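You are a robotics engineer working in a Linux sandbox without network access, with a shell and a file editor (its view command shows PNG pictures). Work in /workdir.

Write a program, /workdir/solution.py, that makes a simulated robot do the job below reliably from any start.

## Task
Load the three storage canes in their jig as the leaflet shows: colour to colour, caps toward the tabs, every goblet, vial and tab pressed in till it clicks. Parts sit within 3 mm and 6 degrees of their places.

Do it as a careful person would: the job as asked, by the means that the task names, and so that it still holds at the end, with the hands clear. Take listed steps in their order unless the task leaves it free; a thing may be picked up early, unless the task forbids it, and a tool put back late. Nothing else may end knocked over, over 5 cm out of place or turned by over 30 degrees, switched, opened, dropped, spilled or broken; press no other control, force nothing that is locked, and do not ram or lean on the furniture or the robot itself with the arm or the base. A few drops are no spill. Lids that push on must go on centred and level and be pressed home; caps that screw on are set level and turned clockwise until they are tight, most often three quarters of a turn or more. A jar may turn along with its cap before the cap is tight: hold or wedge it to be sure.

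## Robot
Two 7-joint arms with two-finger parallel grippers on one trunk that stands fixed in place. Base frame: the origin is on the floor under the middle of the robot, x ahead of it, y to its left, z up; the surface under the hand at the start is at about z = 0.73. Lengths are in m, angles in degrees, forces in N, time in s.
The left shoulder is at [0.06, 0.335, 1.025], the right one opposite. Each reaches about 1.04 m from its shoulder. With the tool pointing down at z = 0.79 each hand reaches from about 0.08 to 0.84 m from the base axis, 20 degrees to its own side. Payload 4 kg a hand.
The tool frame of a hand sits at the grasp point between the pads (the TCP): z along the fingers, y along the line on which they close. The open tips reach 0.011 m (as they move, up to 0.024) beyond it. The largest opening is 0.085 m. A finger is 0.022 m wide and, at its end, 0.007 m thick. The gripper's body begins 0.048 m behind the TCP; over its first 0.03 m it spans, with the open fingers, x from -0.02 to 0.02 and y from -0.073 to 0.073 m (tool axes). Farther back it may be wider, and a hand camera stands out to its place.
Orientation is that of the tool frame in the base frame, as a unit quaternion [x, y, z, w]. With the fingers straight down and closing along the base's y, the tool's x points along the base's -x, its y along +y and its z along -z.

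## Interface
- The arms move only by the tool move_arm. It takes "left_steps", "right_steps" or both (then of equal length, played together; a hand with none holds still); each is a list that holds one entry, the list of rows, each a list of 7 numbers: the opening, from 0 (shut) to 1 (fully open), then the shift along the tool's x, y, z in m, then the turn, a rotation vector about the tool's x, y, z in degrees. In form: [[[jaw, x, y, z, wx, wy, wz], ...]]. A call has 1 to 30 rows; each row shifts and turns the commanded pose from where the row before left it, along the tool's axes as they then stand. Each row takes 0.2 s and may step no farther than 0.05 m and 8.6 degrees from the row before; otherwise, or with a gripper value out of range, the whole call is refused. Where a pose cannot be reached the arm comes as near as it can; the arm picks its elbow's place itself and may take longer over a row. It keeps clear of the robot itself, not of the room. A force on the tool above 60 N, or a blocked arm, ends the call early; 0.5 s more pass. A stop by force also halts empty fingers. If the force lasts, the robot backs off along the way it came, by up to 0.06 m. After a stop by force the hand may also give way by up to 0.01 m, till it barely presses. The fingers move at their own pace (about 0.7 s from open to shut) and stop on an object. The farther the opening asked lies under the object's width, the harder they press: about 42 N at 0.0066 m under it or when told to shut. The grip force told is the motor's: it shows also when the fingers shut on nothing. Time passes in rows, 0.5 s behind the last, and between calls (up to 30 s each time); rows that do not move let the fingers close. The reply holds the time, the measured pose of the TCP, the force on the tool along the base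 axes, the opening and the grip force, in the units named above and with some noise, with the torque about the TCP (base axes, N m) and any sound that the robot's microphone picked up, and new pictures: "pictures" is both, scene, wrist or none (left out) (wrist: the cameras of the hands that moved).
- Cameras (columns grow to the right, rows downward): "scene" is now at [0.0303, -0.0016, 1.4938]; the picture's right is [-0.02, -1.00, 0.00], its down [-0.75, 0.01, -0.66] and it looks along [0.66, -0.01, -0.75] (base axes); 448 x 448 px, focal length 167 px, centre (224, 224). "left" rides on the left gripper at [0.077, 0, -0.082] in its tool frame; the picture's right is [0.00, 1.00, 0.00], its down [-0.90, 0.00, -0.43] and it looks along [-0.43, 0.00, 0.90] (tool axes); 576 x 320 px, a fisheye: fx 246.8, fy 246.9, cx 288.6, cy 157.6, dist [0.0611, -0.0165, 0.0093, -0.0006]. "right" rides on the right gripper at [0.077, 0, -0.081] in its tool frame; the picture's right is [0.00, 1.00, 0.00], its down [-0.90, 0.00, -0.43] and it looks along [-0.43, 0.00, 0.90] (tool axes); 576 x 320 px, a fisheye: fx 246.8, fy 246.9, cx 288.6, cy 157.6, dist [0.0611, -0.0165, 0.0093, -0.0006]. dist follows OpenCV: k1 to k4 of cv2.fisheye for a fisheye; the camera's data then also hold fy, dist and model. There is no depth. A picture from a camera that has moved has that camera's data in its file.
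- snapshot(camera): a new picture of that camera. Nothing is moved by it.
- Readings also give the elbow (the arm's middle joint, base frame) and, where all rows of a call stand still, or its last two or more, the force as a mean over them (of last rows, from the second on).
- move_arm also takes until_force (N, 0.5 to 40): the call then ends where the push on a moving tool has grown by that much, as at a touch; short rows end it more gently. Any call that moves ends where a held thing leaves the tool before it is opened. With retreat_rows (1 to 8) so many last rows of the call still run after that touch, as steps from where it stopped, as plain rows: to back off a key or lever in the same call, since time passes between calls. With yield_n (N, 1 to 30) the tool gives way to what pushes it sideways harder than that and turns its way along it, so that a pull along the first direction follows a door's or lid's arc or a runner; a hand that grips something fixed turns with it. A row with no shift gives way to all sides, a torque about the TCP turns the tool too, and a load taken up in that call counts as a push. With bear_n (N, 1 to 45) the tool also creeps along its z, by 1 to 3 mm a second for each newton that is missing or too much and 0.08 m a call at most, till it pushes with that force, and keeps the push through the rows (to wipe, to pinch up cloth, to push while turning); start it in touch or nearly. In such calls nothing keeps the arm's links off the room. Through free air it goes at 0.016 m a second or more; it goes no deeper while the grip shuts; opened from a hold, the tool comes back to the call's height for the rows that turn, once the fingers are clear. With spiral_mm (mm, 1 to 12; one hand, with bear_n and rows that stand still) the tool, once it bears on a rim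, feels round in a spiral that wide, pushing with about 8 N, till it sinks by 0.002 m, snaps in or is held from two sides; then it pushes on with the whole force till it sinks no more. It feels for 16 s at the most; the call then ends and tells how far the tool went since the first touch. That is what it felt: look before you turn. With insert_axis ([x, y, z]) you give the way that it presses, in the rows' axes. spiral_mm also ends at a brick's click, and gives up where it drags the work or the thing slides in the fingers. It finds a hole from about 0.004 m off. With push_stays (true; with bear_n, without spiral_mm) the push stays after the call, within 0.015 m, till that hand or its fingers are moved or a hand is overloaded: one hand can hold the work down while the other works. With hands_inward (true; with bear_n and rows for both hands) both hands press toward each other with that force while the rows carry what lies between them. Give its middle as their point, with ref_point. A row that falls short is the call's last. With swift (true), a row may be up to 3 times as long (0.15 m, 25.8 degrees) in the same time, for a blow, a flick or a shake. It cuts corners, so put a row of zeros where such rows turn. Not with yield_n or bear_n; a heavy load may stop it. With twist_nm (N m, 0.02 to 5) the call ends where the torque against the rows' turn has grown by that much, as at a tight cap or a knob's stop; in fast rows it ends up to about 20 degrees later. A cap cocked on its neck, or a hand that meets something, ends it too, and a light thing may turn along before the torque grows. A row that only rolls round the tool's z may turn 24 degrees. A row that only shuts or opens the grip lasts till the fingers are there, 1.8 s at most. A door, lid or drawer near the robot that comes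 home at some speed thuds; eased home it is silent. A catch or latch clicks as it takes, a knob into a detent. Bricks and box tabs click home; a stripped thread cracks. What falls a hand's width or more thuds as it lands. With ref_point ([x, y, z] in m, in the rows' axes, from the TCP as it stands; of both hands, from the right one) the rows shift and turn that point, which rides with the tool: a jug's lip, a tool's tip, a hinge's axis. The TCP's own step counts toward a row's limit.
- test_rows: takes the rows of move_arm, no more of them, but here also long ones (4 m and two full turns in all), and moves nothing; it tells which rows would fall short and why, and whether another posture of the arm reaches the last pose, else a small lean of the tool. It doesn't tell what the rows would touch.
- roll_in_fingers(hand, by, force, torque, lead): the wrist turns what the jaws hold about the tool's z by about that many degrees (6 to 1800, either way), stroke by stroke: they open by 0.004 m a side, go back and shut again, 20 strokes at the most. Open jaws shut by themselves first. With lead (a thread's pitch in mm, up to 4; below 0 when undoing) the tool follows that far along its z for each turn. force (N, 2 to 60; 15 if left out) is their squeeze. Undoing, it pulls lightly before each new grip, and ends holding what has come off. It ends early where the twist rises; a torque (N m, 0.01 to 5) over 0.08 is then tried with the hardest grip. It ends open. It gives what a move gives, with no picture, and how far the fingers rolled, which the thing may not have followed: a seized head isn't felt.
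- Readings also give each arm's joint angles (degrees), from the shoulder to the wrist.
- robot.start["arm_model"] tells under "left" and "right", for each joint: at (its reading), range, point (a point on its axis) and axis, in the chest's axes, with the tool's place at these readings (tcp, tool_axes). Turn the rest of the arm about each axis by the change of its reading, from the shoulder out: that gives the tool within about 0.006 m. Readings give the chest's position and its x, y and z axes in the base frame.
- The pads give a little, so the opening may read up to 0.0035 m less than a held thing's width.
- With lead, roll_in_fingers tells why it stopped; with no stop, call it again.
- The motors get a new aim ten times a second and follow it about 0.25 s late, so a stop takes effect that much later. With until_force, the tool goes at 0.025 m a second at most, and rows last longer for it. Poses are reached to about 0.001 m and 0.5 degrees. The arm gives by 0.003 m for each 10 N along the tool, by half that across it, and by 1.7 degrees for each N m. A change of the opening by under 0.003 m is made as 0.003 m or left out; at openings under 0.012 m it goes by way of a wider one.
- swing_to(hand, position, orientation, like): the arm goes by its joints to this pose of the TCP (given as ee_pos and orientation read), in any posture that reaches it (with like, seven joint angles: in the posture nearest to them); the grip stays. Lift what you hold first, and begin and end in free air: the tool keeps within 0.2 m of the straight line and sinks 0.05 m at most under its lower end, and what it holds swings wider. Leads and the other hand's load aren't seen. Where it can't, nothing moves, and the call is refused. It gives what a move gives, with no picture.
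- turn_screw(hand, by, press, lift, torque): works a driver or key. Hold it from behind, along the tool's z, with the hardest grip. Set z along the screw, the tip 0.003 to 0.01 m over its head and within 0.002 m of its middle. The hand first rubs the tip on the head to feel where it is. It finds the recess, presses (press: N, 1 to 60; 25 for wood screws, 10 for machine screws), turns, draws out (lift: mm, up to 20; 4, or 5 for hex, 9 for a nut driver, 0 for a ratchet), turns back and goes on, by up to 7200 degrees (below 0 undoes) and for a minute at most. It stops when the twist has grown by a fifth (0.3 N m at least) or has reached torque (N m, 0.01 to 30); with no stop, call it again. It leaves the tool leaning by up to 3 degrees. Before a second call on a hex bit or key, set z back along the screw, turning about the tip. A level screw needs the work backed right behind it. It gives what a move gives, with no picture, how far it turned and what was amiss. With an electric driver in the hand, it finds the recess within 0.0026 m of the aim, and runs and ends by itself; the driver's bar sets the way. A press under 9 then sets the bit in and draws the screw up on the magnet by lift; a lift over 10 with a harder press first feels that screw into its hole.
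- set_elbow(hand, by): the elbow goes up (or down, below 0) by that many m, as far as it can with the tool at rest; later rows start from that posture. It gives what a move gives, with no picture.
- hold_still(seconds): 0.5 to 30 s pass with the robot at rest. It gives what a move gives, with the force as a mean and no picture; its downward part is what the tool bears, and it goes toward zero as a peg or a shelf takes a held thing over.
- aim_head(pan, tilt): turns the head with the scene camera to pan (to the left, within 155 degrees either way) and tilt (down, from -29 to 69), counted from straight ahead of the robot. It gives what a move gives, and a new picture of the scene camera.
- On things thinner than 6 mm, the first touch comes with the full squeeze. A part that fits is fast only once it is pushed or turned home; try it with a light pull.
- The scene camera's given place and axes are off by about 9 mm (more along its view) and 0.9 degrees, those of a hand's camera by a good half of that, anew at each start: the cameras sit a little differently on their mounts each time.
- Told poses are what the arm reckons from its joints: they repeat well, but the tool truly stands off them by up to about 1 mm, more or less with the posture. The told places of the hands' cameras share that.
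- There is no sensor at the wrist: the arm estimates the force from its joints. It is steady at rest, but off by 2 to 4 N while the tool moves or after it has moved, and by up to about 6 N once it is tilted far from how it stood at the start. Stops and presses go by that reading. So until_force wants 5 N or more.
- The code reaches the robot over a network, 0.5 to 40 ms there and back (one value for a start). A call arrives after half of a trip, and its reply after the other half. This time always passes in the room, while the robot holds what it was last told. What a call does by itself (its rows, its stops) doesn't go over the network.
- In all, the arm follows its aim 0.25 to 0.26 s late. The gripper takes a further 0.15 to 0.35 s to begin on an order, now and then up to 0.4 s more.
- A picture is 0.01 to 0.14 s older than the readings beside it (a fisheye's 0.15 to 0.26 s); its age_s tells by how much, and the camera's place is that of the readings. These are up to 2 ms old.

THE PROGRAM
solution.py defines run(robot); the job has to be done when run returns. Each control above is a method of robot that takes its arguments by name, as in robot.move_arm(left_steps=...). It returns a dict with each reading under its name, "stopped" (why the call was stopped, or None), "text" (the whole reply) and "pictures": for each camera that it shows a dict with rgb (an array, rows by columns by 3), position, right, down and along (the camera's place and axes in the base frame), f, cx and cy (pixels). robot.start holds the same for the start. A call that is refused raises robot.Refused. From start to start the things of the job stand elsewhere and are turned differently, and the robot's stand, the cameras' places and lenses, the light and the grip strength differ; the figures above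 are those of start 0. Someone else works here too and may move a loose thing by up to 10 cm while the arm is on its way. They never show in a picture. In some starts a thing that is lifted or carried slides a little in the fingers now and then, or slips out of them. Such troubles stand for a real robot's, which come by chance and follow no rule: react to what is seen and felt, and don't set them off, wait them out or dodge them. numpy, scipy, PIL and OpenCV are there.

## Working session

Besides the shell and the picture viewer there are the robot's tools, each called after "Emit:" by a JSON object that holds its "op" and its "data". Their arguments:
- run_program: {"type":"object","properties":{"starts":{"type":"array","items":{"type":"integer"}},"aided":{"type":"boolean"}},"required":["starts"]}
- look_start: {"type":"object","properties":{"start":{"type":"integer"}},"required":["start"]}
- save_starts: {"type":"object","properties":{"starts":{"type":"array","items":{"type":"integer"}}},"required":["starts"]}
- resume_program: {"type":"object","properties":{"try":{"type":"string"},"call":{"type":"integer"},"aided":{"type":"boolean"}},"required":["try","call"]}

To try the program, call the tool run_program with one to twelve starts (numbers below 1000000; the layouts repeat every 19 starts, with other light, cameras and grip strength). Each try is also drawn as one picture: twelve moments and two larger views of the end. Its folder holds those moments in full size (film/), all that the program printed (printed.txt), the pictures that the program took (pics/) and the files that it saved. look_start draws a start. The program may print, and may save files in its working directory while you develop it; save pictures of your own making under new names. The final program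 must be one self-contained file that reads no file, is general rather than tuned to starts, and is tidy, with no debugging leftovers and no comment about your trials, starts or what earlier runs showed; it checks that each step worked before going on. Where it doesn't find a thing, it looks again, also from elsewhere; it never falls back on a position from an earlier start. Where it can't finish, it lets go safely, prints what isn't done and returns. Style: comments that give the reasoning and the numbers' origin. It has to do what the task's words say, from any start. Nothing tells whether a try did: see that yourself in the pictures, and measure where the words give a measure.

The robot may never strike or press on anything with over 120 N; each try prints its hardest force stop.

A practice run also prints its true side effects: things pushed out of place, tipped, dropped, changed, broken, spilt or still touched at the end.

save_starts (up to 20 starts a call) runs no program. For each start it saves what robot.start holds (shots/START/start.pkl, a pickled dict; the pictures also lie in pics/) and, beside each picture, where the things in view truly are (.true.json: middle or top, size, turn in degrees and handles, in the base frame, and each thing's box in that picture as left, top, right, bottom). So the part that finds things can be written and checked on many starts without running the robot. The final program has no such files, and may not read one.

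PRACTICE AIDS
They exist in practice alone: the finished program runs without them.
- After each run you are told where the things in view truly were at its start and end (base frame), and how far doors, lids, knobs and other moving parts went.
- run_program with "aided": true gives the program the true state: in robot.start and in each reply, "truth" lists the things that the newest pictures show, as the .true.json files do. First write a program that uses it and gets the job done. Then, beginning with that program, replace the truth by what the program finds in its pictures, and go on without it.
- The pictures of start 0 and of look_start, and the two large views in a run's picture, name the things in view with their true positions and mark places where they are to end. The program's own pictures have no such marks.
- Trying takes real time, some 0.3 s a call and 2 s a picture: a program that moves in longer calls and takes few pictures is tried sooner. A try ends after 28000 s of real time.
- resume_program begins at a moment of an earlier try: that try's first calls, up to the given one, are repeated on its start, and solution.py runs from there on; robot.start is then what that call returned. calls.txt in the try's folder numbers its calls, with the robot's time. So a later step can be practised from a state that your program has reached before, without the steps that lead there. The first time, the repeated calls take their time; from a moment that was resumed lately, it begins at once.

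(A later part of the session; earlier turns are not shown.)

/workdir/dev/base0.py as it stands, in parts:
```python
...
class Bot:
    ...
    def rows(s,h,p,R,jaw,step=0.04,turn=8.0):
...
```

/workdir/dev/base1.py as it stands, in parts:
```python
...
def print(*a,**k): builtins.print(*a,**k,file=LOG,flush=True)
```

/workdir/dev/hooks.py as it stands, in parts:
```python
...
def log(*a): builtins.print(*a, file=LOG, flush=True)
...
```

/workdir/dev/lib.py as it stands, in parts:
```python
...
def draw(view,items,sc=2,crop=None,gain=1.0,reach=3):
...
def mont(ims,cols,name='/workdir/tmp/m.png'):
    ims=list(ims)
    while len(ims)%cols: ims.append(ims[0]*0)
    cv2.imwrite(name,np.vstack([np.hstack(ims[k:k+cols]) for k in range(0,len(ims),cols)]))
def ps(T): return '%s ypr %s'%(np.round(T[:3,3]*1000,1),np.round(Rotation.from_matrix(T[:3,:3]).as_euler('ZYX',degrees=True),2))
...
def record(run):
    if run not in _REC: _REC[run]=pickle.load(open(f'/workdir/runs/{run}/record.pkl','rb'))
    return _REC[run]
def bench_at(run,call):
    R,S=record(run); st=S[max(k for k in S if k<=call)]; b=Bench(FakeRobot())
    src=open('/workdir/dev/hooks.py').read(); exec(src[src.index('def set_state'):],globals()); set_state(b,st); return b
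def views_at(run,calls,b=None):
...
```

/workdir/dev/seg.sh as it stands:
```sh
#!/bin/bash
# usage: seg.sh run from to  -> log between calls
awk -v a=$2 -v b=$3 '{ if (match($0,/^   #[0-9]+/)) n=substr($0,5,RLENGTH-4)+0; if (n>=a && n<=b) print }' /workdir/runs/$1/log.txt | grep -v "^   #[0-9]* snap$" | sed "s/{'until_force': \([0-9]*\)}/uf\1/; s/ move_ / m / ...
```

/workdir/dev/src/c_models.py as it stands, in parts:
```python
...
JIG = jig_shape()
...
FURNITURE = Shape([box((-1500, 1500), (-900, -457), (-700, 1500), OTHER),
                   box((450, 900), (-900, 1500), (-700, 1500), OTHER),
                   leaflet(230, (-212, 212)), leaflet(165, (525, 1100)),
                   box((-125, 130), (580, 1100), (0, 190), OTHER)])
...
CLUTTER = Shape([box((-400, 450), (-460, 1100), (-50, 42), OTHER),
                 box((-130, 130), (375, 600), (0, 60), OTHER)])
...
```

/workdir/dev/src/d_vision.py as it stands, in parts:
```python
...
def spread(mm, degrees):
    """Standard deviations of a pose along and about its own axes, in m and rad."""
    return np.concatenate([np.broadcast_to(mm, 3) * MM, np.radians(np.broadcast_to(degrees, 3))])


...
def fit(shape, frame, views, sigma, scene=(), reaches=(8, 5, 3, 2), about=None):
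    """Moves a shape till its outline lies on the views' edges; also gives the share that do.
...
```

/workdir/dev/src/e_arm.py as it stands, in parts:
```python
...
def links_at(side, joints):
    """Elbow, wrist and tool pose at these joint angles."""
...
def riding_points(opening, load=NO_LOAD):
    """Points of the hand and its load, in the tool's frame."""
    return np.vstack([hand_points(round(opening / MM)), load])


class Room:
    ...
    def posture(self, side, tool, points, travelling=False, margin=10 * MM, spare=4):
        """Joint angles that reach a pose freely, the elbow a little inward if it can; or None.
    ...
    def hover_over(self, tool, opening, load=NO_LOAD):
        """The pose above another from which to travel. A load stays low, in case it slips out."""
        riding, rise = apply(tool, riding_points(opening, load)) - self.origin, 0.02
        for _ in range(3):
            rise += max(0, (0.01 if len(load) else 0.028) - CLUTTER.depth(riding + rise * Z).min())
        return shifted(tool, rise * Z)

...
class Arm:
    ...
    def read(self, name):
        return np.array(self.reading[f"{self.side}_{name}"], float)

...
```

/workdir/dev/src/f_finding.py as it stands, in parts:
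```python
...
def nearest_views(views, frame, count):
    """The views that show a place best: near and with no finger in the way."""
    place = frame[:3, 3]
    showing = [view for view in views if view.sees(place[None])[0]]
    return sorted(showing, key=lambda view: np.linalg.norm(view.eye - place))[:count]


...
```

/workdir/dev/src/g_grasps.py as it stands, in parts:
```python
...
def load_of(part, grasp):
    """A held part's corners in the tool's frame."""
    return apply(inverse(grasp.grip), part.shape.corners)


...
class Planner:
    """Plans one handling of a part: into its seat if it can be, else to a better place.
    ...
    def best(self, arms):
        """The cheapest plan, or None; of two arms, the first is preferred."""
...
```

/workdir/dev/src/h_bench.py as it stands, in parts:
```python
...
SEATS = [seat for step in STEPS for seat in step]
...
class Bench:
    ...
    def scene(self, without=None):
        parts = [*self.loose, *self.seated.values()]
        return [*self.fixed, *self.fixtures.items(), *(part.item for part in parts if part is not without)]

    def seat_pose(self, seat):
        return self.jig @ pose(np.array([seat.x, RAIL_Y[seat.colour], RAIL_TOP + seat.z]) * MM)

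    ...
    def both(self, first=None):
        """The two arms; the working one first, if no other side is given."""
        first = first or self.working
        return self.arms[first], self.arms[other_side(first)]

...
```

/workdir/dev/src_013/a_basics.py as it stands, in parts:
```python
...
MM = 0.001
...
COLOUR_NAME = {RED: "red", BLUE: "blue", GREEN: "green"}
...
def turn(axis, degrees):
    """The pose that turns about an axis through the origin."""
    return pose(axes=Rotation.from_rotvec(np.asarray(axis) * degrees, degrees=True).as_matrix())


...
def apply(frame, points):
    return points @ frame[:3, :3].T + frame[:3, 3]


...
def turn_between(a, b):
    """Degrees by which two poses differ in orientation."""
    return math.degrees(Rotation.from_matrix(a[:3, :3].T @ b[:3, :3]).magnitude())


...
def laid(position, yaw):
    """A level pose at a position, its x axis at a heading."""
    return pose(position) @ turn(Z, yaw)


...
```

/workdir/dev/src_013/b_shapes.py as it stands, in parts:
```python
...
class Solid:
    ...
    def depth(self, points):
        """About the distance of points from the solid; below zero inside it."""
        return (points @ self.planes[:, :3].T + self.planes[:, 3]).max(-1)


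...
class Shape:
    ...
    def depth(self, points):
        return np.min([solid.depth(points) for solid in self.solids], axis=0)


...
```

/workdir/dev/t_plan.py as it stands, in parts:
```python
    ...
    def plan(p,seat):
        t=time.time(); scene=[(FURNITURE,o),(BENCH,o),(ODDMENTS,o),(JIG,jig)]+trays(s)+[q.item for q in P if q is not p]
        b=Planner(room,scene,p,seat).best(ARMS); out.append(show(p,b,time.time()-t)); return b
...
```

```bash
cd /workdir && grep -m1 "stopped in row" runs/014_start23/log.txt | cut -c1-400; python3 - <<'EOF'
exec(open('/workdir/dev/lib.py').read())
R,S=record('014_start37')
print([R[n]['text'] for n in R if isinstance(n,int) and R[n].get('stopped')][0][:900])
b=bench_at('014_start37',593); V=views_at('014_start37',range(593,603),b)
mont([draw(v,[],2) for v in V[:3]],1)
print(b.jig[:3,3])
EOF
dev/seg.sh 014_start37 638 664 200; dev/seg.sh 014_start37 205 263 170
```

```text
   #160 move_ r t259 [294.5  10.3 754.3] F [-0.2, -0.4, 3.5] w 0.0468 {'until_force': 6} ["stopped in row 8 (right hand): the force on the tool changed by as much as was asked; the commanded pose now lies on the row's line, as far along as the tool got"]
clock: 157.6
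left_ee_pos: [0.5827, -0.0179, 0.8056]
left_orientation: [0.934, -0.358, 0.001, 0.001]
left_force: [0.2, 0.3, 1.3]
left_moment: [-0.05, -0.05, 0.05]
left_width: 0.0317
left_grasp_force: 1.3
left_joint angles: [41.1, 56.3, 17.3, 62.3, -16.1, 63.4, 18.0]
left_elbow: [0.3278, 0.1031, 1.2571]
right_ee_pos: [0.3801, -0.3701, 1.05]
right_orientation: [1.0, 0.001, -0.001, -0.001]
right_force: [-0.2, -2.0, -1.1]
right_moment: [0.12, 0.04, -0.01]
right_width: 0.0851
right_grasp_force: 0.0
right_joint angles: [65.1, 4.7, 79.1, 104.6, -4.9, 74.7, 15.4]
right_elbow: [0.0869, -0.298, 1.444]
chest position: [0.0001, 0.0, 1.0247]
chest axes: [[1.0, 0.0, 0.0], [0.0, 1.0, 0.0], [0.0, 0.0, 1.0]]
head pan, tilt: [-0.5, 56.0]
stopped (left hand): the held thing left the tool; the commanded pose is now the measured one
[ 0.6079 -0.0491  0.73  ]
<< refit True 3 views q0.91 [893.4 206.5 736.8] ypr [-68.3 -1.2 -0.2]
<< best None (1s cpu)
<< drag None
>> handle =========== blue vial [893.4 206.5 736.8] ypr [-68.3 -1.2 -0.2] seat 41 call 638
<< best None (1s cpu)
 #639 swing l t916 [813.8 264.9 825.2] F [1.5, 2.4, 0.4] w 0.0227 
 #640 m l t917 [813.8 265. 825. ] F [1.54, 2.42, 0.4] w 0.0227 
 #642 swing l t918 [864.5 199.1 824.2] F [0.6, 3.1, 0.1] w 0.0227 
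 #643 m l t919 [864.2 198.7 824.6] F [1.14, 2.64, 0.78] w 0.0227 
 #645 swing l t920 [915.2 267.2 827.4] F [-0.5, 3.3, 1.2] w 0.0227 
 #646 m l t921 [915.1 267.4 827.4] F [-0.76, 3.3, 1.17] w 0.0227 
<< refit True 3 views q0.90 [893.3 206.4 737.3] ypr [-68.2 -1. -0.2]
<< best left bench cost 14.5 grasp 8.9 w12.4 open17.6 slant 51>50 tool [887. 216.7 756.5] ypr [ -80.1 -49.9 -164.4] (1s cpu)
<< drag None
 #648 m l t924 [915.1 267.4 827.3] F [-0.76, 3.29, 1.15] w 0.0176 
 #649 swing l t926 [846.4 206.9 821.8] F [-0.9, 2.5, 0.3] w 0.0176 
 #650 swing l t928 [875.6 238.1 825.7] F [-0.6, 2.4, 1.0] w 0.0176 
 #651 m l t931 [874.6 235.8 775.3] F [-1.3, 2.8, 1.1] w 0.0176 uf9 
 #652 m l t931 [874.5 235.9 775.3] F [-1.43, 2.85, 0.8] w 0.0176 
last look 0.87 [-0.74 -0.4 -0.18] rot [ 0.14 -0.3 -0.12]
 #654 m l t932 [876.3 233.7 772. ] F [-0.1, 2.7, 0.8] w 0.0176 
 #655 m l t934 [886. 216.2 756.2] F [-0.8, 3.4, 1.1] w 0.0176 uf7 
 #656 m l t935 [886. 216.1 756.3] F [-0.88, 3.13, 1.24] w 0.0125 
 #657 m l t937 [886.2 216.6 771.2] F [-0.2, 2.5, 0.1] w 0.0125 uf30 
 #658 m l t938 [886.1 216.7 807.9] F [-1.6, 2.0, 0.7] w 0.0125 
<< pick ok
>> put_aside TROUBLE
 #659 swing l t939 [885.2 216.8 808.3] F [-0.9, 3.1, 1.5] w 0.0125 
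 #660 m l t941 [885.1 214.8 771.6] F [-0.1, 3.3, 1.6] w 0.0125 uf9 
 #661 m l t943 [884.3 215.2 756.2] F [0.8, 2.8, 2.2] w 0.0125 uf6 
 #662 m l t944 [884.2 215.2 756. ] F [-0.5, 2.38, 2.44] w 0.0221 
 #663 m l t946 [877.3 228.9 768.1] F [-0.4, 2.5, 0.5] w 0.0221 
 #664 m l t947 [876.8 229.4 826.7] F [0.3, 5.1, 0.6] w 0.0221 
>> handle =========== blue vial [893.1 206.9 736.2] ypr [-68. 0. 0.] seat 41 call 664
<< best None (1s cpu)
 #205 swing r t310 [672.1 -0.5 796.4] F [0.3, -0.7, -0.5] w 0.02 
 #206 m r t310 [672.3 -0.6 796.6] F [0.26, -0.74, -0.16] w 0.02 
<< refit True 3 views q0.79 [706.2 -89.6 738.3] ypr [ 92.3 0. -90.4] (1s cpu)
<< best right bench cost 6.2 grasp 0.9 w10.0 open22.0 slant 20>54 tool [ 689.3 -113.3 762.7] ypr [ 2.3 -20.4 180. ] (5s cpu)
 #208 m r t318 [672.2 -0.6 796.6] F [0.16, -0.7, -0.2] w 0.032 
 #209 m r t320 [672.2 -0.6 796.6] F [0.18, -0.7, -0.21] w 0.0221 
 #210 swing r t322 [ 678.7 -114. 826.4] F [0.9, -1.0, -1.7] w 0.0221 
 #211 m r t325 [ 679.3 -113.3 790.9] F [0.8, -1.0, -0.1] w 0.0221 uf9 
 #212 m r t325 [ 679.4 -113.3 791.3] F [0.96, -1.07, -0.2] w 0.0221 
last look 0.65 [ 0.65 0.53 -0.87] rot [-0.04 -2.99 0.05]
 #214 m r t326 [ 682.8 -114.8 788. ] F [1.1, -1.1, -0.8] w 0.0221 
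 #215 m r t328 [ 690.4 -114.2 764.7] F [1.4, -1.2, 1.0] w 0.0224 uf7 
 #216 m r t329 [ 690.2 -113.8 765. ] F [1.44, -0.95, 0.58] w 0.0099 
 #217 m r t331 [ 689.7 -113.8 779.6] F [1.0, -1.3, -1.5] w 0.0099 uf30 
 #218 m r t332 [ 690.2 -113.5 817.4] F [0.3, 0.1, -0.4] w 0.0099 
<< pick ok
 #219 swing r t334 [ 590.4 -100.5 912.2] F [0.2, -1.3, -0.9] w 0.0099 
 #220 swing r t338 [422.3 -20.3 912.9] F [0.0, -1.8, -1.1] w 0.0099 
 refused swing_to it found no way there; nothing moved
 #221 swing r t339 [392.9 53.3 878.8] F [2.5, -1.5, 0.5] w 0.0099 
 refused swing_to it found no way there; nothing moved
 refused swing_to it found no way there; nothing moved
>> put_aside TROUBLE
 refused swing_to it found no way there; nothing moved
 refused swing_to it found no way there; nothing moved
 #222 swing r t340 [380.1 68.8 870.6] F [1.9, -1.5, 1.3] w 0.0099 
 refused swing_to it found no way there; nothing moved
 #223 swing r t344 [488.3 -71.7 899.9] F [-0.7, -1.7, -0.6] w 0.0099 
 #224 swing r t346 [ 690.3 -113.3 816.6] F [0.4, 0.1, -0.6] w 0.0099 
 #225 m r t348 [ 689.9 -113.7 779.5] F [0.9, -0.5, 0.1] w 0.0099 uf9 
 #226 m r t350 [ 690.3 -113.1 764.5] F [0.9, -1.6, 1.0] w 0.0099 uf6 
 #227 m r t351 [ 690.3 -112.7 763.9] F [0.56, -1.17, 0.36] w 0.02 
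 #228 m r t353 [ 683.1 -113.7 782. ] F [0.0, 0.0, -1.8] w 0.02 
 #229 m r t354 [ 683. -113.3 826.7] F [1.5, -1.9, -0.5] w 0.02 
>> handle =========== blue cane [706.7 -89.5 738.2] ypr [ 92.2 0. -90. ] seat 0 call 229
<< best right bench cost 6.3 grasp 0.9 w10.0 open22.0 slant 19>54 tool [690.9 -61.1 764.7] ypr [ 2.2 -20. -180. ] (5s cpu)
 #230 swing r t361 [ 679.3 -180.8 796.4] F [-0.8, -0.6, -1.3] w 0.02 
 #231 m r t362 [ 679.2 -180.5 796.4] F [-0.79, -0.52, -1.25] w 0.02 
 #233 swing r t364 [676.1 -90.6 856.5] F [-0.4, -0.6, -1.2] w 0.02 
 #234 m r t364 [676.1 -90.7 856.5] F [-0.41, -0.59, -1.2] w 0.02 
 #236 swing r t366 [672.1 -0.2 795.5] F [-0.5, -1.3, -1.4] w 0.02 
 #237 m r t366 [672.3 -0.5 796. ] F [-0.59, -1.57, -0.82] w 0.02 
<< refit True 3 views q0.75 [708.3 -90. 738.4] ypr [ 92.3 0.1 -90.8] (1s cpu)
<< best right bench cost 6.2 grasp 0.9 w10.0 open22.0 slant 20>54 tool [689.1 -61.7 762.6] ypr [ 2.3 -20.8 179.9] (5s cpu)
 #239 m r t374 [672.3 -0.6 796. ] F [-0.61, -1.61, -0.75] w 0.032 
 #240 m r t375 [672.3 -0.6 796. ] F [-0.63, -1.58, -0.74] w 0.0221 
 #241 swing r t378 [679. -61.6 826.8] F [0.9, -1.1, -0.8] w 0.0221 
 #242 m r t380 [678.3 -62.6 789.7] F [1.0, -0.6, -0.8] w 0.0221 uf9 
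 #243 m r t381 [678.4 -62.5 790. ] F [1.0, -0.53, -0.48] w 0.0221 
last look 0.80 [ 1.1 0.07 -0.54] rot [ 0.04 -2.83 0.05]
 #245 m r t382 [681.8 -61.7 787.3] F [1.2, -1.0, -1.3] w 0.0221 
 #246 m r t384 [689.8 -62. 764.3] F [0.9, -0.8, 2.5] w 0.0221 uf7 
 #247 m r t385 [689.8 -62. 764.6] F [0.79, -1.28, 3.0] w 0.0099 
 #248 m r t387 [689.4 -62.2 778.3] F [0.8, -1.2, -0.6] w 0.0099 uf30 
 #249 m r t388 [689.3 -61.9 816.2] F [1.4, -1.3, -2.1] w 0.0099 
<< pick ok
 #250 swing r t390 [596.4 -43.3 841.5] F [-0.5, 0.4, -0.4] w 0.0 ['stopped (right hand): the held thing left the tool; the commanded pose is now the measured one']
>> put_aside TROUBLE
>> lose TROUBLE
 #251 m r t391 [597.8 -46.8 859.5] F [0.5, -1.4, -1.7] w 0.0 
>> search TROUBLE blue cane
 #252 swing r t396 [641.6 2.6 897.2] F [-0.3, -0.7, -1.3] w 0.0 
 #253 m r t396 [641.5 2.6 897.1] F [-0.29, -0.78, -1.31] w 0.0 
 #255 swing r t398 [ 666.7 -123.6 897.7] F [-1.1, -1.2, -1.1] w 0.0 
 #256 m r t398 [ 666.5 -123.1 898.2] F [-1.35, -1.14, -1.63] w 0.0 
 #258 swing r t401 [ 526.4 -122.4 898.4] F [0.3, -2.1, -1.8] w 0.0 
 #259 m r t402 [ 526.6 -122.3 898.2] F [0.3, -2.12, -1.73] w 0.0 
 #261 swing r t403 [526.4 17.7 897.9] F [0.2, -2.0, -1.0] w 0.0 
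 #262 m r t404 [526.5 17.3 898. ] F [0.05, -2.09, -1.23] w 0.0 
<< refit True 4 views q0.80 [632.9 -95.2 749.5] ypr [149.8 0.1 -1. ] (11s cpu)
>> handle =========== blue cane [632.9 -95.2 749.5] ypr [149.8 0.1 -1. ] seat 0 call 263
<< best right SEAT cost 1.1 grasp 0.5 w10.0 open22.0 slant 1>0 tool [607.6 -81. 776. ] ypr [ 59.8 -1. 179.9] (1s cpu)
```

View /workdir/tmp/m.png

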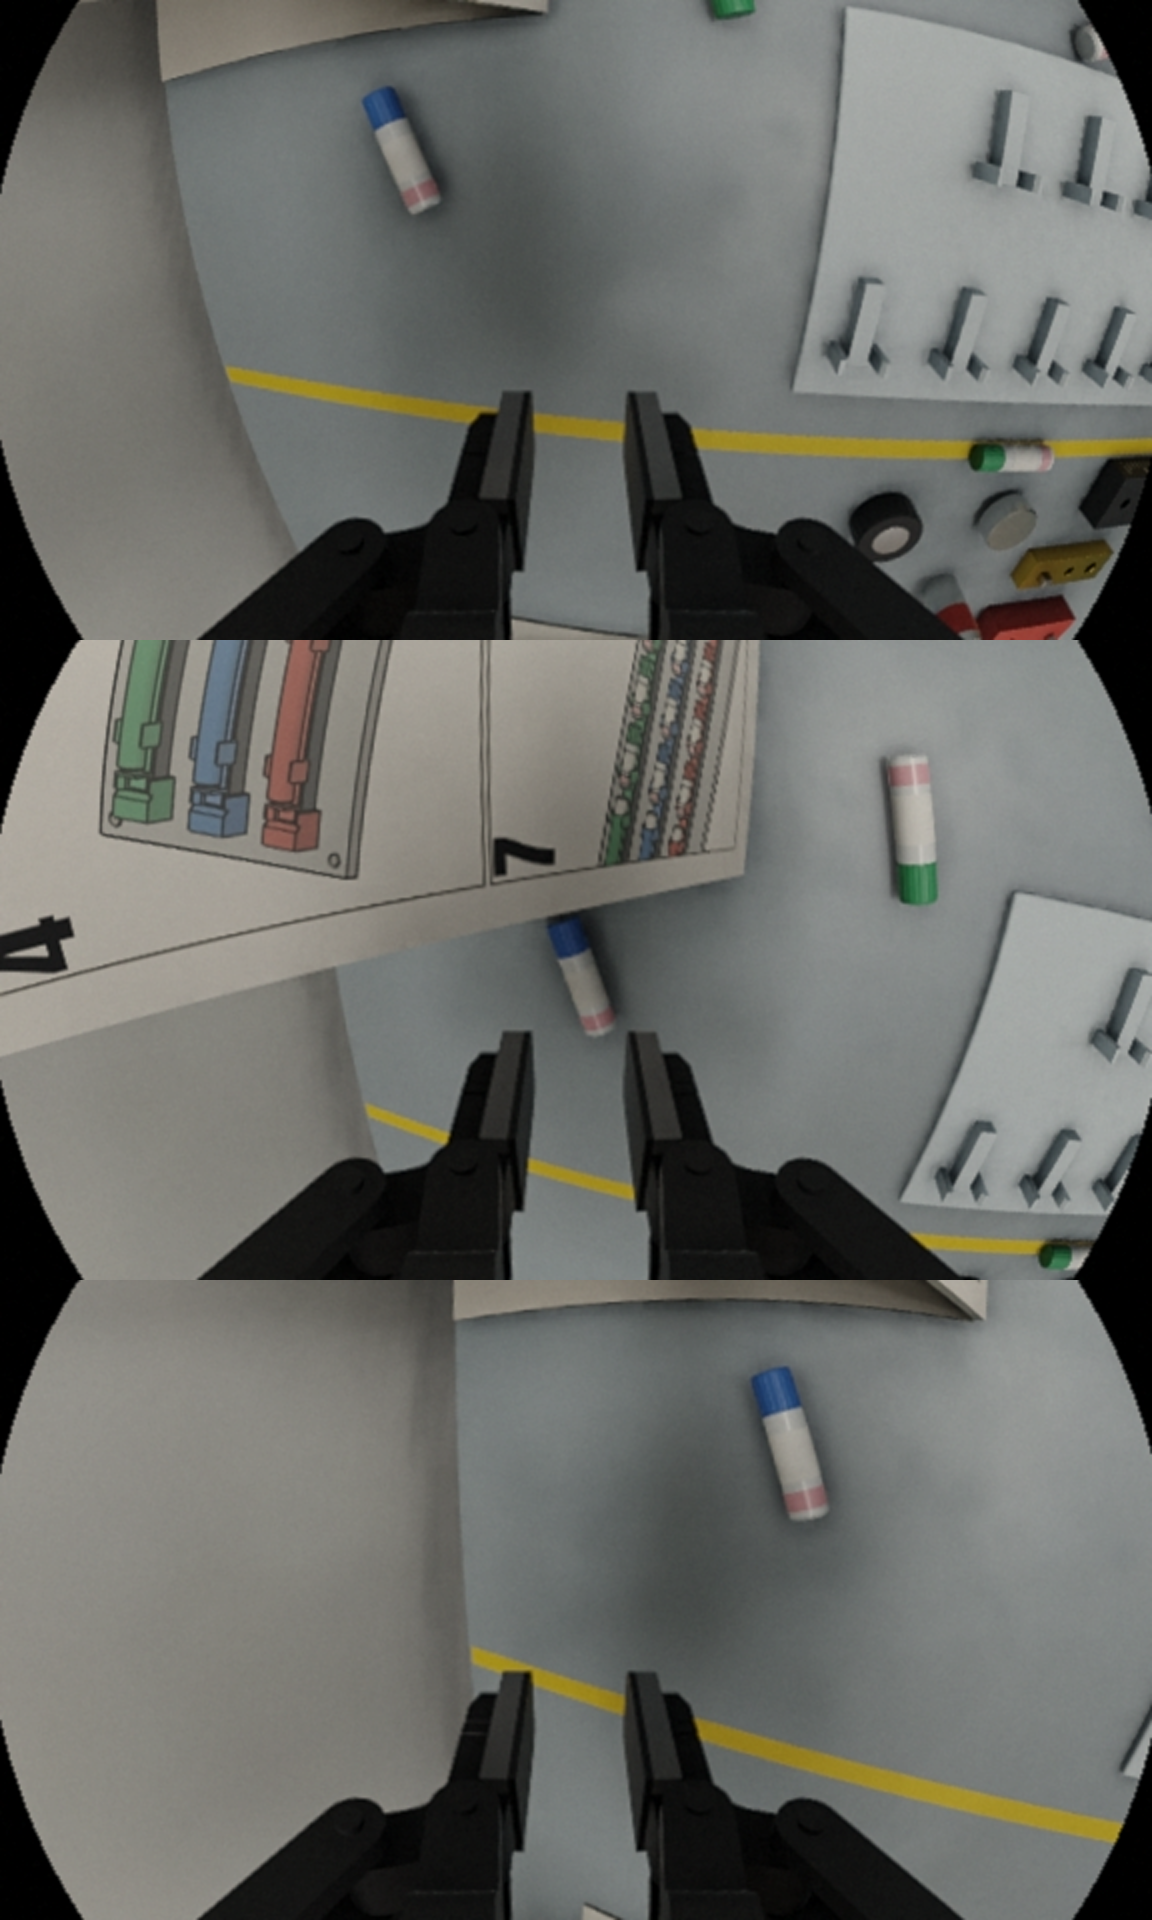

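```bash
cd /workdir && cat > tmp/t1.py <<'EOF'
exec(open('/workdir/dev/lib.py').read())
for run in ('013_start0','013_start3','014_start23','014_start37'):
    R,S=record(run); rows=[]
    for n,r in R.items():
        if isinstance(n,int) and r['call']=='swing_to':
            for h in ('left','right'):
                if n-1 in R and R[n-1].get(h+'_joint angles') and np.abs(np.array(r[h+'_joint angles'])-R[n-1][h+'_joint angles']).max()>1:
                    e,w,t=links_at(h,np.array(r[h+'_joint angles'])); rows.append((np.hypot(*w[:2]),n,h,w,e,t))
    rows.sort(key=lambda r:r[0])
    print(run); 
    for r in rows[:4]: print('  ok %.3f'%r[0],r[1:3],'wrist',r[3].round(3),'elbow',r[4].round(3),'tcp',r[5][:3,3].round(3))
    for k in R:
        if not isinstance(k,int):
            n=k[1]
            for m in (n,n+1,n+2):
                if R[m]['call']!='snapshot':
                  h='left' if np.linalg.norm(np.array(R[m]['right_ee_pos'])-(0.38,-0.37,1.05))<0.02 else 'right'
                  e,w,t=links_at(h,np.array(R[m][h+'_joint angles'])); print('    refused after' if m==n else '         then    ',m,len(R[k]),h[0],R[m][h+'_joint angles'],'wrist',w.round(3),'elbow',e.round(3),'tcp',t[:3,3].round(3))
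EOF
python3 tmp/t1.py | cut -c1-220
```

```text
013_start0
  ok 0.281 (721, 'left') wrist [ 0.28  -0.024  1.137] elbow [0.124 0.109 1.374] tcp [ 0.282 -0.024  0.827]
  ok 0.302 (955, 'right') wrist [ 0.29  -0.086  1.119] elbow [ 0.191 -0.191  1.398] tcp [ 0.392 -0.075  0.827]
  ok 0.341 (970, 'right') wrist [ 0.341 -0.023  1.139] elbow [ 0.156 -0.12   1.374] tcp [ 0.34  -0.024  0.83 ]
  ok 0.343 (1221, 'right') wrist [ 0.342 -0.025  1.139] elbow [ 0.155 -0.12   1.374] tcp [ 0.341 -0.024  0.83 ]
    refused after 989 1 r [39.4, 32.5, 24.9, 117.4, -55.3, 41.7, -63.5] wrist [ 0.414 -0.196  1.122] elbow [ 0.235 -0.191  1.38 ] tcp [ 0.406 -0.087  0.832]
         then     990 1 r [29.9, 45.1, 18.3, 100.3, -54.3, 63.5, 43.6] wrist [ 0.512 -0.187  1.074] elbow [ 0.318 -0.186  1.322] tcp [ 0.415 -0.035  0.823]
         then     991 1 r [22.4, 59.1, 13.4, 82.3, -54.8, 86.2, 151.3] wrist [ 0.599 -0.191  1.003] elbow [ 0.394 -0.197  1.241] tcp [ 0.419 -0.011  0.827]
013_start3
  ok 0.274 (633, 'left') wrist [0.272 0.035 1.137] elbow [0.118 0.137 1.392] tcp [0.271 0.035 0.827]
  ok 0.303 (1037, 'left') wrist [ 0.284 -0.105  1.136] elbow [0.131 0.072 1.345] tcp [ 0.285 -0.105  0.826]
  ok 0.311 (1057, 'left') wrist [ 0.223 -0.216  1.005] elbow [ 0.103 -0.031  1.228] tcp [ 0.404 -0.037  0.828]
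  ok 0.339 (644, 'left') wrist [ 0.337 -0.031  1.136] elbow [0.161 0.101 1.36 ] tcp [ 0.337 -0.03   0.826]
    refused after 829 1 l [51.0, 48.6, 17.2, 76.2, -25.7, 67.0, -41.0] wrist [ 0.486 -0.047  1.134] elbow [0.259 0.09  1.303] tcp [ 0.417 -0.066  0.833]
         then     830 1 l [36.9, 47.9, 14.8, 100.4, -60.8, 65.1, 61.7] wrist [0.484 0.116 1.047] elbow [0.31  0.148 1.307] tcp [ 0.351 -0.048  0.821]
         then     831 1 l [27.3, 48.8, 19.0, 122.9, -99.0, 67.3, 165.6] wrist [0.413 0.25  1.002] elbow [0.341 0.19  1.302] tcp [ 0.413 -0.005  0.826]
014_start23
  ok 0.249 (765, 'right') wrist [0.243 0.053 1.136] elbow [ 0.105 -0.101  1.372] tcp [0.244 0.052 0.827]
  ok 0.294 (158, 'right') wrist [ 0.294 -0.     1.117] elbow [ 0.143 -0.109  1.37 ] tcp [0.294 0.    0.807]
  ok 0.295 (741, 'right') wrist [ 0.295 -0.008  1.136] elbow [ 0.128 -0.118  1.379] tcp [ 0.295 -0.009  0.827]
  ok 0.322 (846, 'right') wrist [ 0.32  -0.042  1.14 ] elbow [ 0.143 -0.131  1.384] tcp [ 0.321 -0.043  0.83 ]
         then     345 2 l [73.4, 61.5, 14.1, 47.2, -14.1, 64.9, 28.2] wrist [ 0.304 -0.285  1.131] elbow [ 0.166 -0.019  1.226] tcp [ 0.317 -0.324  0.824]
         then     346 2 l [73.4, 61.5, 14.2, 47.1, -14.1, 64.9, 28.2] wrist [ 0.304 -0.286  1.132] elbow [ 0.166 -0.019  1.226] tcp [ 0.318 -0.325  0.825]
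    refused after 345 1 l [73.4, 61.5, 14.1, 47.2, -14.1, 64.9, 28.2] wrist [ 0.304 -0.285  1.131] elbow [ 0.166 -0.019  1.226] tcp [ 0.317 -0.324  0.824]
         then     346 1 l [73.4, 61.5, 14.2, 47.1, -14.1, 64.9, 28.2] wrist [ 0.304 -0.286  1.132] elbow [ 0.166 -0.019  1.226] tcp [ 0.318 -0.325  0.825]
         then     347 1 l [73.8, 60.0, 14.9, 50.5, -18.9, 61.7, 30.1] wrist [ 0.303 -0.276  1.132] elbow [ 0.162 -0.015  1.235] tcp [ 0.304 -0.332  0.828]
014_start37
  ok 0.184 (222, 'right') wrist [0.141 0.119 1.061] elbow [ 0.04  -0.033  1.317] tcp [0.381 0.061 0.874]
  ok 0.202 (221, 'right') wrist [0.162 0.121 1.075] elbow [ 0.053 -0.038  1.323] tcp [0.393 0.045 0.883]
  ok 0.265 (220, 'right') wrist [0.246 0.097 1.139] elbow [ 0.096 -0.076  1.354] tcp [ 0.422 -0.029  0.917]
  ok 0.311 (1151, 'right') wrist [ 0.311 -0.022  1.139] elbow [ 0.136 -0.123  1.38 ] tcp [ 0.311 -0.023  0.83 ]
    refused after 220 1 r [82.0, 38.5, 23.6, 99.0, 35.5, 57.5, 35.3] wrist [0.246 0.097 1.139] elbow [ 0.096 -0.076  1.354] tcp [ 0.422 -0.029  0.917]
         then     221 1 r [91.3, 44.9, 21.5, 102.1, 49.8, 51.2, 36.0] wrist [0.162 0.121 1.075] elbow [ 0.053 -0.038  1.323] tcp [0.393 0.045 0.883]
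         then     222 1 r [93.8, 46.0, 21.2, 103.6, 53.7, 49.5, 35.8] wrist [0.141 0.119 1.061] elbow [ 0.04  -0.033  1.317] tcp [0.381 0.061 0.874]
    refused after 221 4 r [91.3, 44.9, 21.5, 102.1, 49.8, 51.2, 36.0] wrist [0.162 0.121 1.075] elbow [ 0.053 -0.038  1.323] tcp [0.393 0.045 0.883]
         then     222 4 r [93.8, 46.0, 21.2, 103.6, 53.7, 49.5, 35.8] wrist [0.141 0.119 1.061] elbow [ 0.04  -0.033  1.317] tcp [0.381 0.061 0.874]
         then     223 4 r [60.0, 35.7, 25.1, 92.2, 8.9, 54.2, 12.0] wrist [0.41  0.005 1.191] elbow [ 0.183 -0.122  1.367] tcp [ 0.486 -0.08   0.903]
    refused after 222 1 r [93.8, 46.0, 21.2, 103.6, 53.7, 49.5, 35.8] wrist [0.141 0.119 1.061] elbow [ 0.04  -0.033  1.317] tcp [0.381 0.061 0.874]
         then     223 1 r [60.0, 35.7, 25.1, 92.2, 8.9, 54.2, 12.0] wrist [0.41  0.005 1.191] elbow [ 0.183 -0.122  1.367] tcp [ 0.486 -0.08   0.903]
         then     224 1 r [32.0, 49.6, 18.5, 79.8, -13.7, 33.3, -9.7] wrist [ 0.581 -0.125  1.11 ] elbow [ 0.332 -0.165  1.298] tcp [ 0.688 -0.119  0.82 ]
    refused after 922 1 l [20.3, 67.6, 15.3, 36.0, -9.4, 68.9, 62.9] wrist [0.726 0.141 1.118] elbow [0.425 0.2   1.185] tcp [0.777 0.157 0.813]
         then     923 1 l [31.0, 68.0, 16.1, 34.5, -10.8, 71.3, -30.2] wrist [0.681 0.02  1.121] elbow [0.394 0.134 1.183] tcp [0.726 0.026 0.815]
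         then     924 1 l [41.7, 69.6, 16.9, 30.7, -12.0, 75.2, -124.0] wrist [ 0.615 -0.097  1.122] elbow [0.354 0.073 1.172] tcp [ 0.652 -0.096  0.815]
```

```bash
cd /workdir && cat > tmp/t2.py <<'EOF'
exec(open('/workdir/dev/lib.py').read())
R,S=record('014_start37'); b=bench_at('014_start37',638); arm=b.arms['left']; arm.reading=R[647-1]
part=[p for p in b.loose if p.frame[0,3]>0.88][0]; part.frame=laid((0.8933,0.2064,0.7373),-68.2)@turn(Y,-1)
pl=Planner(b.room,b.scene(part),part,b.seat_pose(SEATS[10])); plan=pl.best(b.both('left')); print(plan.cost, ps(plan.end), ps(plan.end@plan.grasp.grip))
arm.reading=R[658]; load=load_of(part,plan.grasp); room=b.room
target=room.hover_over(plan.end@plan.grasp.grip,arm.width,load); pts=riding_points(arm.width,load)
end=room.posture('left',target,pts); print(end, arm.joints, room.posture('left',target,pts,margin=4*MM,spare=0))
for k in range(0,21):
    j=arm.joints+(end-arm.joints)*k/20; e,w,t=links_at('left',j); r=apply(t,pts)-room.origin
    print(k,t[:3,3].round(3),'links %.3f furn %.3f clutter %.3f'%(FURNITURE.depth(np.array([e,w])-room.origin).min(),FURNITURE.depth(r).min(),CLUTTER.depth(r).min()))
EOF
OMP_NUM_THREADS=1 python3 tmp/t2.py
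```

```text
14.626629699722134 [427.9 -89.1 737.7] ypr [-90.   0.   0.] [424.5 -77.6 756.9] ypr [-101.69  -48.97 -164.66]
[  54.3574   54.2764   37.9444  120.8679 -116.476    70.4197  163.8074] [ -5.4  79.1  10.8  30.  -66.5  63.7 106.3] [  42.3117   49.0233   20.0151  120.8679 -115.6414   57.4029  170.8706]
0 [0.886 0.223 0.811] links 0.100 furn 0.026 clutter 0.013
1 [0.866 0.186 0.804] links 0.129 furn -0.010 clutter 0.006
2 [0.845 0.152 0.798] links 0.144 furn -0.002 clutter -0.000
3 [0.823 0.121 0.792] links 0.149 furn 0.015 clutter -0.005
4 [0.8   0.092 0.788] links 0.157 furn 0.033 clutter -0.010
5 [0.776 0.066 0.784] links 0.175 furn 0.050 clutter -0.013
6 [0.752 0.042 0.782] links 0.196 furn 0.068 clutter -0.016
7 [0.727 0.021 0.78 ] links 0.215 furn 0.086 clutter -0.018
8 [0.702 0.002 0.779] links 0.233 furn 0.105 clutter -0.019
9 [ 0.678 -0.015  0.779] links 0.248 furn 0.125 clutter -0.019
10 [ 0.653 -0.03   0.779] links 0.262 furn 0.146 clutter -0.019
11 [ 0.629 -0.043  0.78 ] links 0.275 furn 0.167 clutter -0.018
12 [ 0.605 -0.054  0.781] links 0.285 furn 0.188 clutter -0.017
13 [ 0.581 -0.063  0.783] links 0.300 furn 0.210 clutter -0.015
14 [ 0.557 -0.07   0.786] links 0.321 furn 0.232 clutter -0.012
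15 [ 0.534 -0.076  0.789] links 0.344 furn 0.254 clutter -0.009
16 [ 0.512 -0.079  0.792] links 0.367 furn 0.276 clutter -0.006
17 [ 0.489 -0.081  0.796] links 0.370 furn 0.298 clutter -0.002
18 [ 0.467 -0.082  0.799] links 0.372 furn 0.321 clutter 0.002
19 [ 0.446 -0.08   0.804] links 0.372 furn 0.343 clutter 0.006
20 [ 0.425 -0.078  0.808] links 0.371 furn 0.347 clutter 0.010
```

```bash
cd /workdir && cat > tmp/t3.py <<'EOF'
exec(open('/workdir/dev/lib.py').read())
for run in ('013_start0','013_start3','014_start23','014_start37'):
    R,S=record(run); L=open(f'/workdir/runs/{run}/log.txt').read().split('\n')
    # the first inspection
    i=next(i for i,l in enumerate(L) if l.startswith('<< sits') and 'cane' not in l)
    n=[int(l.split()[0][1:]) for l in L[:i] if l.startswith('   #')][-1]
    b=bench_at(run,n); V=views_at(run,range(n-17,n+1),b); print(run,n,len(V),len(b.seated))
    out=[]
    for seat in SEATS:
        if seat not in b.seated: continue
        part,place=b.seated[seat],b.seat_pose(seat)
        frame,q=fit(part.shape,place,nearest_views(V,place,6),spread(2,2),b.scene(part))
        ends=np.outer((-1,1),part.shape.corners[:,0].max()*X); miss=np.linalg.norm(apply(frame,ends)-apply(place,ends),axis=1).max()
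        out.append('%s%s q%.2f m%.1f t%.0f'%(COLOUR_NAME[seat.colour][0],seat.kind[0],q,miss/MM,turn_between(frame,place) if seat.kind in('tab','cane') else 0))
    print('  ',' | '.join(out))
    if run=='014_start23': mont([draw(v,[p.item for p in b.seated.values()]+[(JIG,b.jig)],2) for v in V[1:6:2]],1)
EOF
OMP_NUM_THREADS=1 python3 tmp/t3.py
```

```text
013_start0 1310 6 18
   rc q0.66 m0.9 t2 | bc q0.60 m2.0 t1 | gc q0.71 m0.4 t2 | rg q0.97 m0.7 t0 | bg q0.97 m0.8 t0 | gg q0.87 m2.1 t0 | rv q0.88 m1.1 t0 | rv q0.89 m1.3 t0 | rv q0.88 m1.1 t0 | bv q0.87 m1.3 t0 | bv q0.90 m1.4 t0 | bv q0.90 m1.3 t0 | gv q0.89 m1.3 t0 | gv q0.90 m1.5 t0 | gv q0.92 m1.6 t0 | rt q0.86 m0.5 t0 | bt q0.74 m0.5 t1 | gt q0.79 m1.2 t1
013_start3 1360 6 18
   rc q0.50 m2.2 t2 | bc q0.45 m2.4 t1 | gc q0.45 m1.7 t2 | rg q0.77 m1.2 t0 | bg q0.97 m1.0 t0 | gg q0.89 m1.5 t0 | rv q0.73 m2.0 t0 | rv q0.80 m2.0 t0 | rv q0.80 m1.9 t0 | bv q0.82 m2.1 t0 | bv q0.84 m2.0 t0 | bv q0.88 m2.3 t0 | gv q0.88 m2.1 t0 | gv q0.87 m2.3 t0 | gv q0.91 m2.2 t0 | rt q0.78 m1.5 t2 | bt q0.67 m1.3 t1 | gt q0.72 m1.4 t1
014_start23 1068 6 18
   rc q0.54 m2.6 t2 | bc q0.30 m3.0 t1 | gc q0.42 m1.4 t2 | rg q0.96 m0.9 t0 | bg q0.98 m0.8 t0 | gg q0.91 m1.3 t0 | rv q0.86 m1.7 t0 | rv q0.84 m1.8 t0 | rv q0.80 m1.9 t0 | bv q0.92 m1.1 t0 | bv q0.88 m1.4 t0 | bv q0.87 m1.4 t0 | gv q0.85 m1.9 t0 | gv q0.88 m2.1 t0 | gv q0.86 m2.2 t0 | rt q0.77 m1.5 t2 | bt q0.70 m0.9 t2 | gt q0.76 m1.3 t0
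014_start37 1300 6 16
   rc q0.57 m3.6 t1 | bc q0.40 m2.6 t0 | gc q0.48 m3.3 t3 | rg q0.97 m1.5 t0 | bg q0.97 m1.2 t0 | gg q0.86 m2.6 t0 | rv q0.83 m1.8 t0 | rv q0.84 m2.0 t0 | rv q0.81 m2.0 t0 | bv q0.86 m1.8 t0 | gv q0.91 m2.0 t0 | gv q0.89 m2.1 t0 | gv q0.91 m2.0 t0 | rt q0.81 m1.7 t1 | bt q0.71 m2.0 t0 | gt q0.88 m1.9 t2
```

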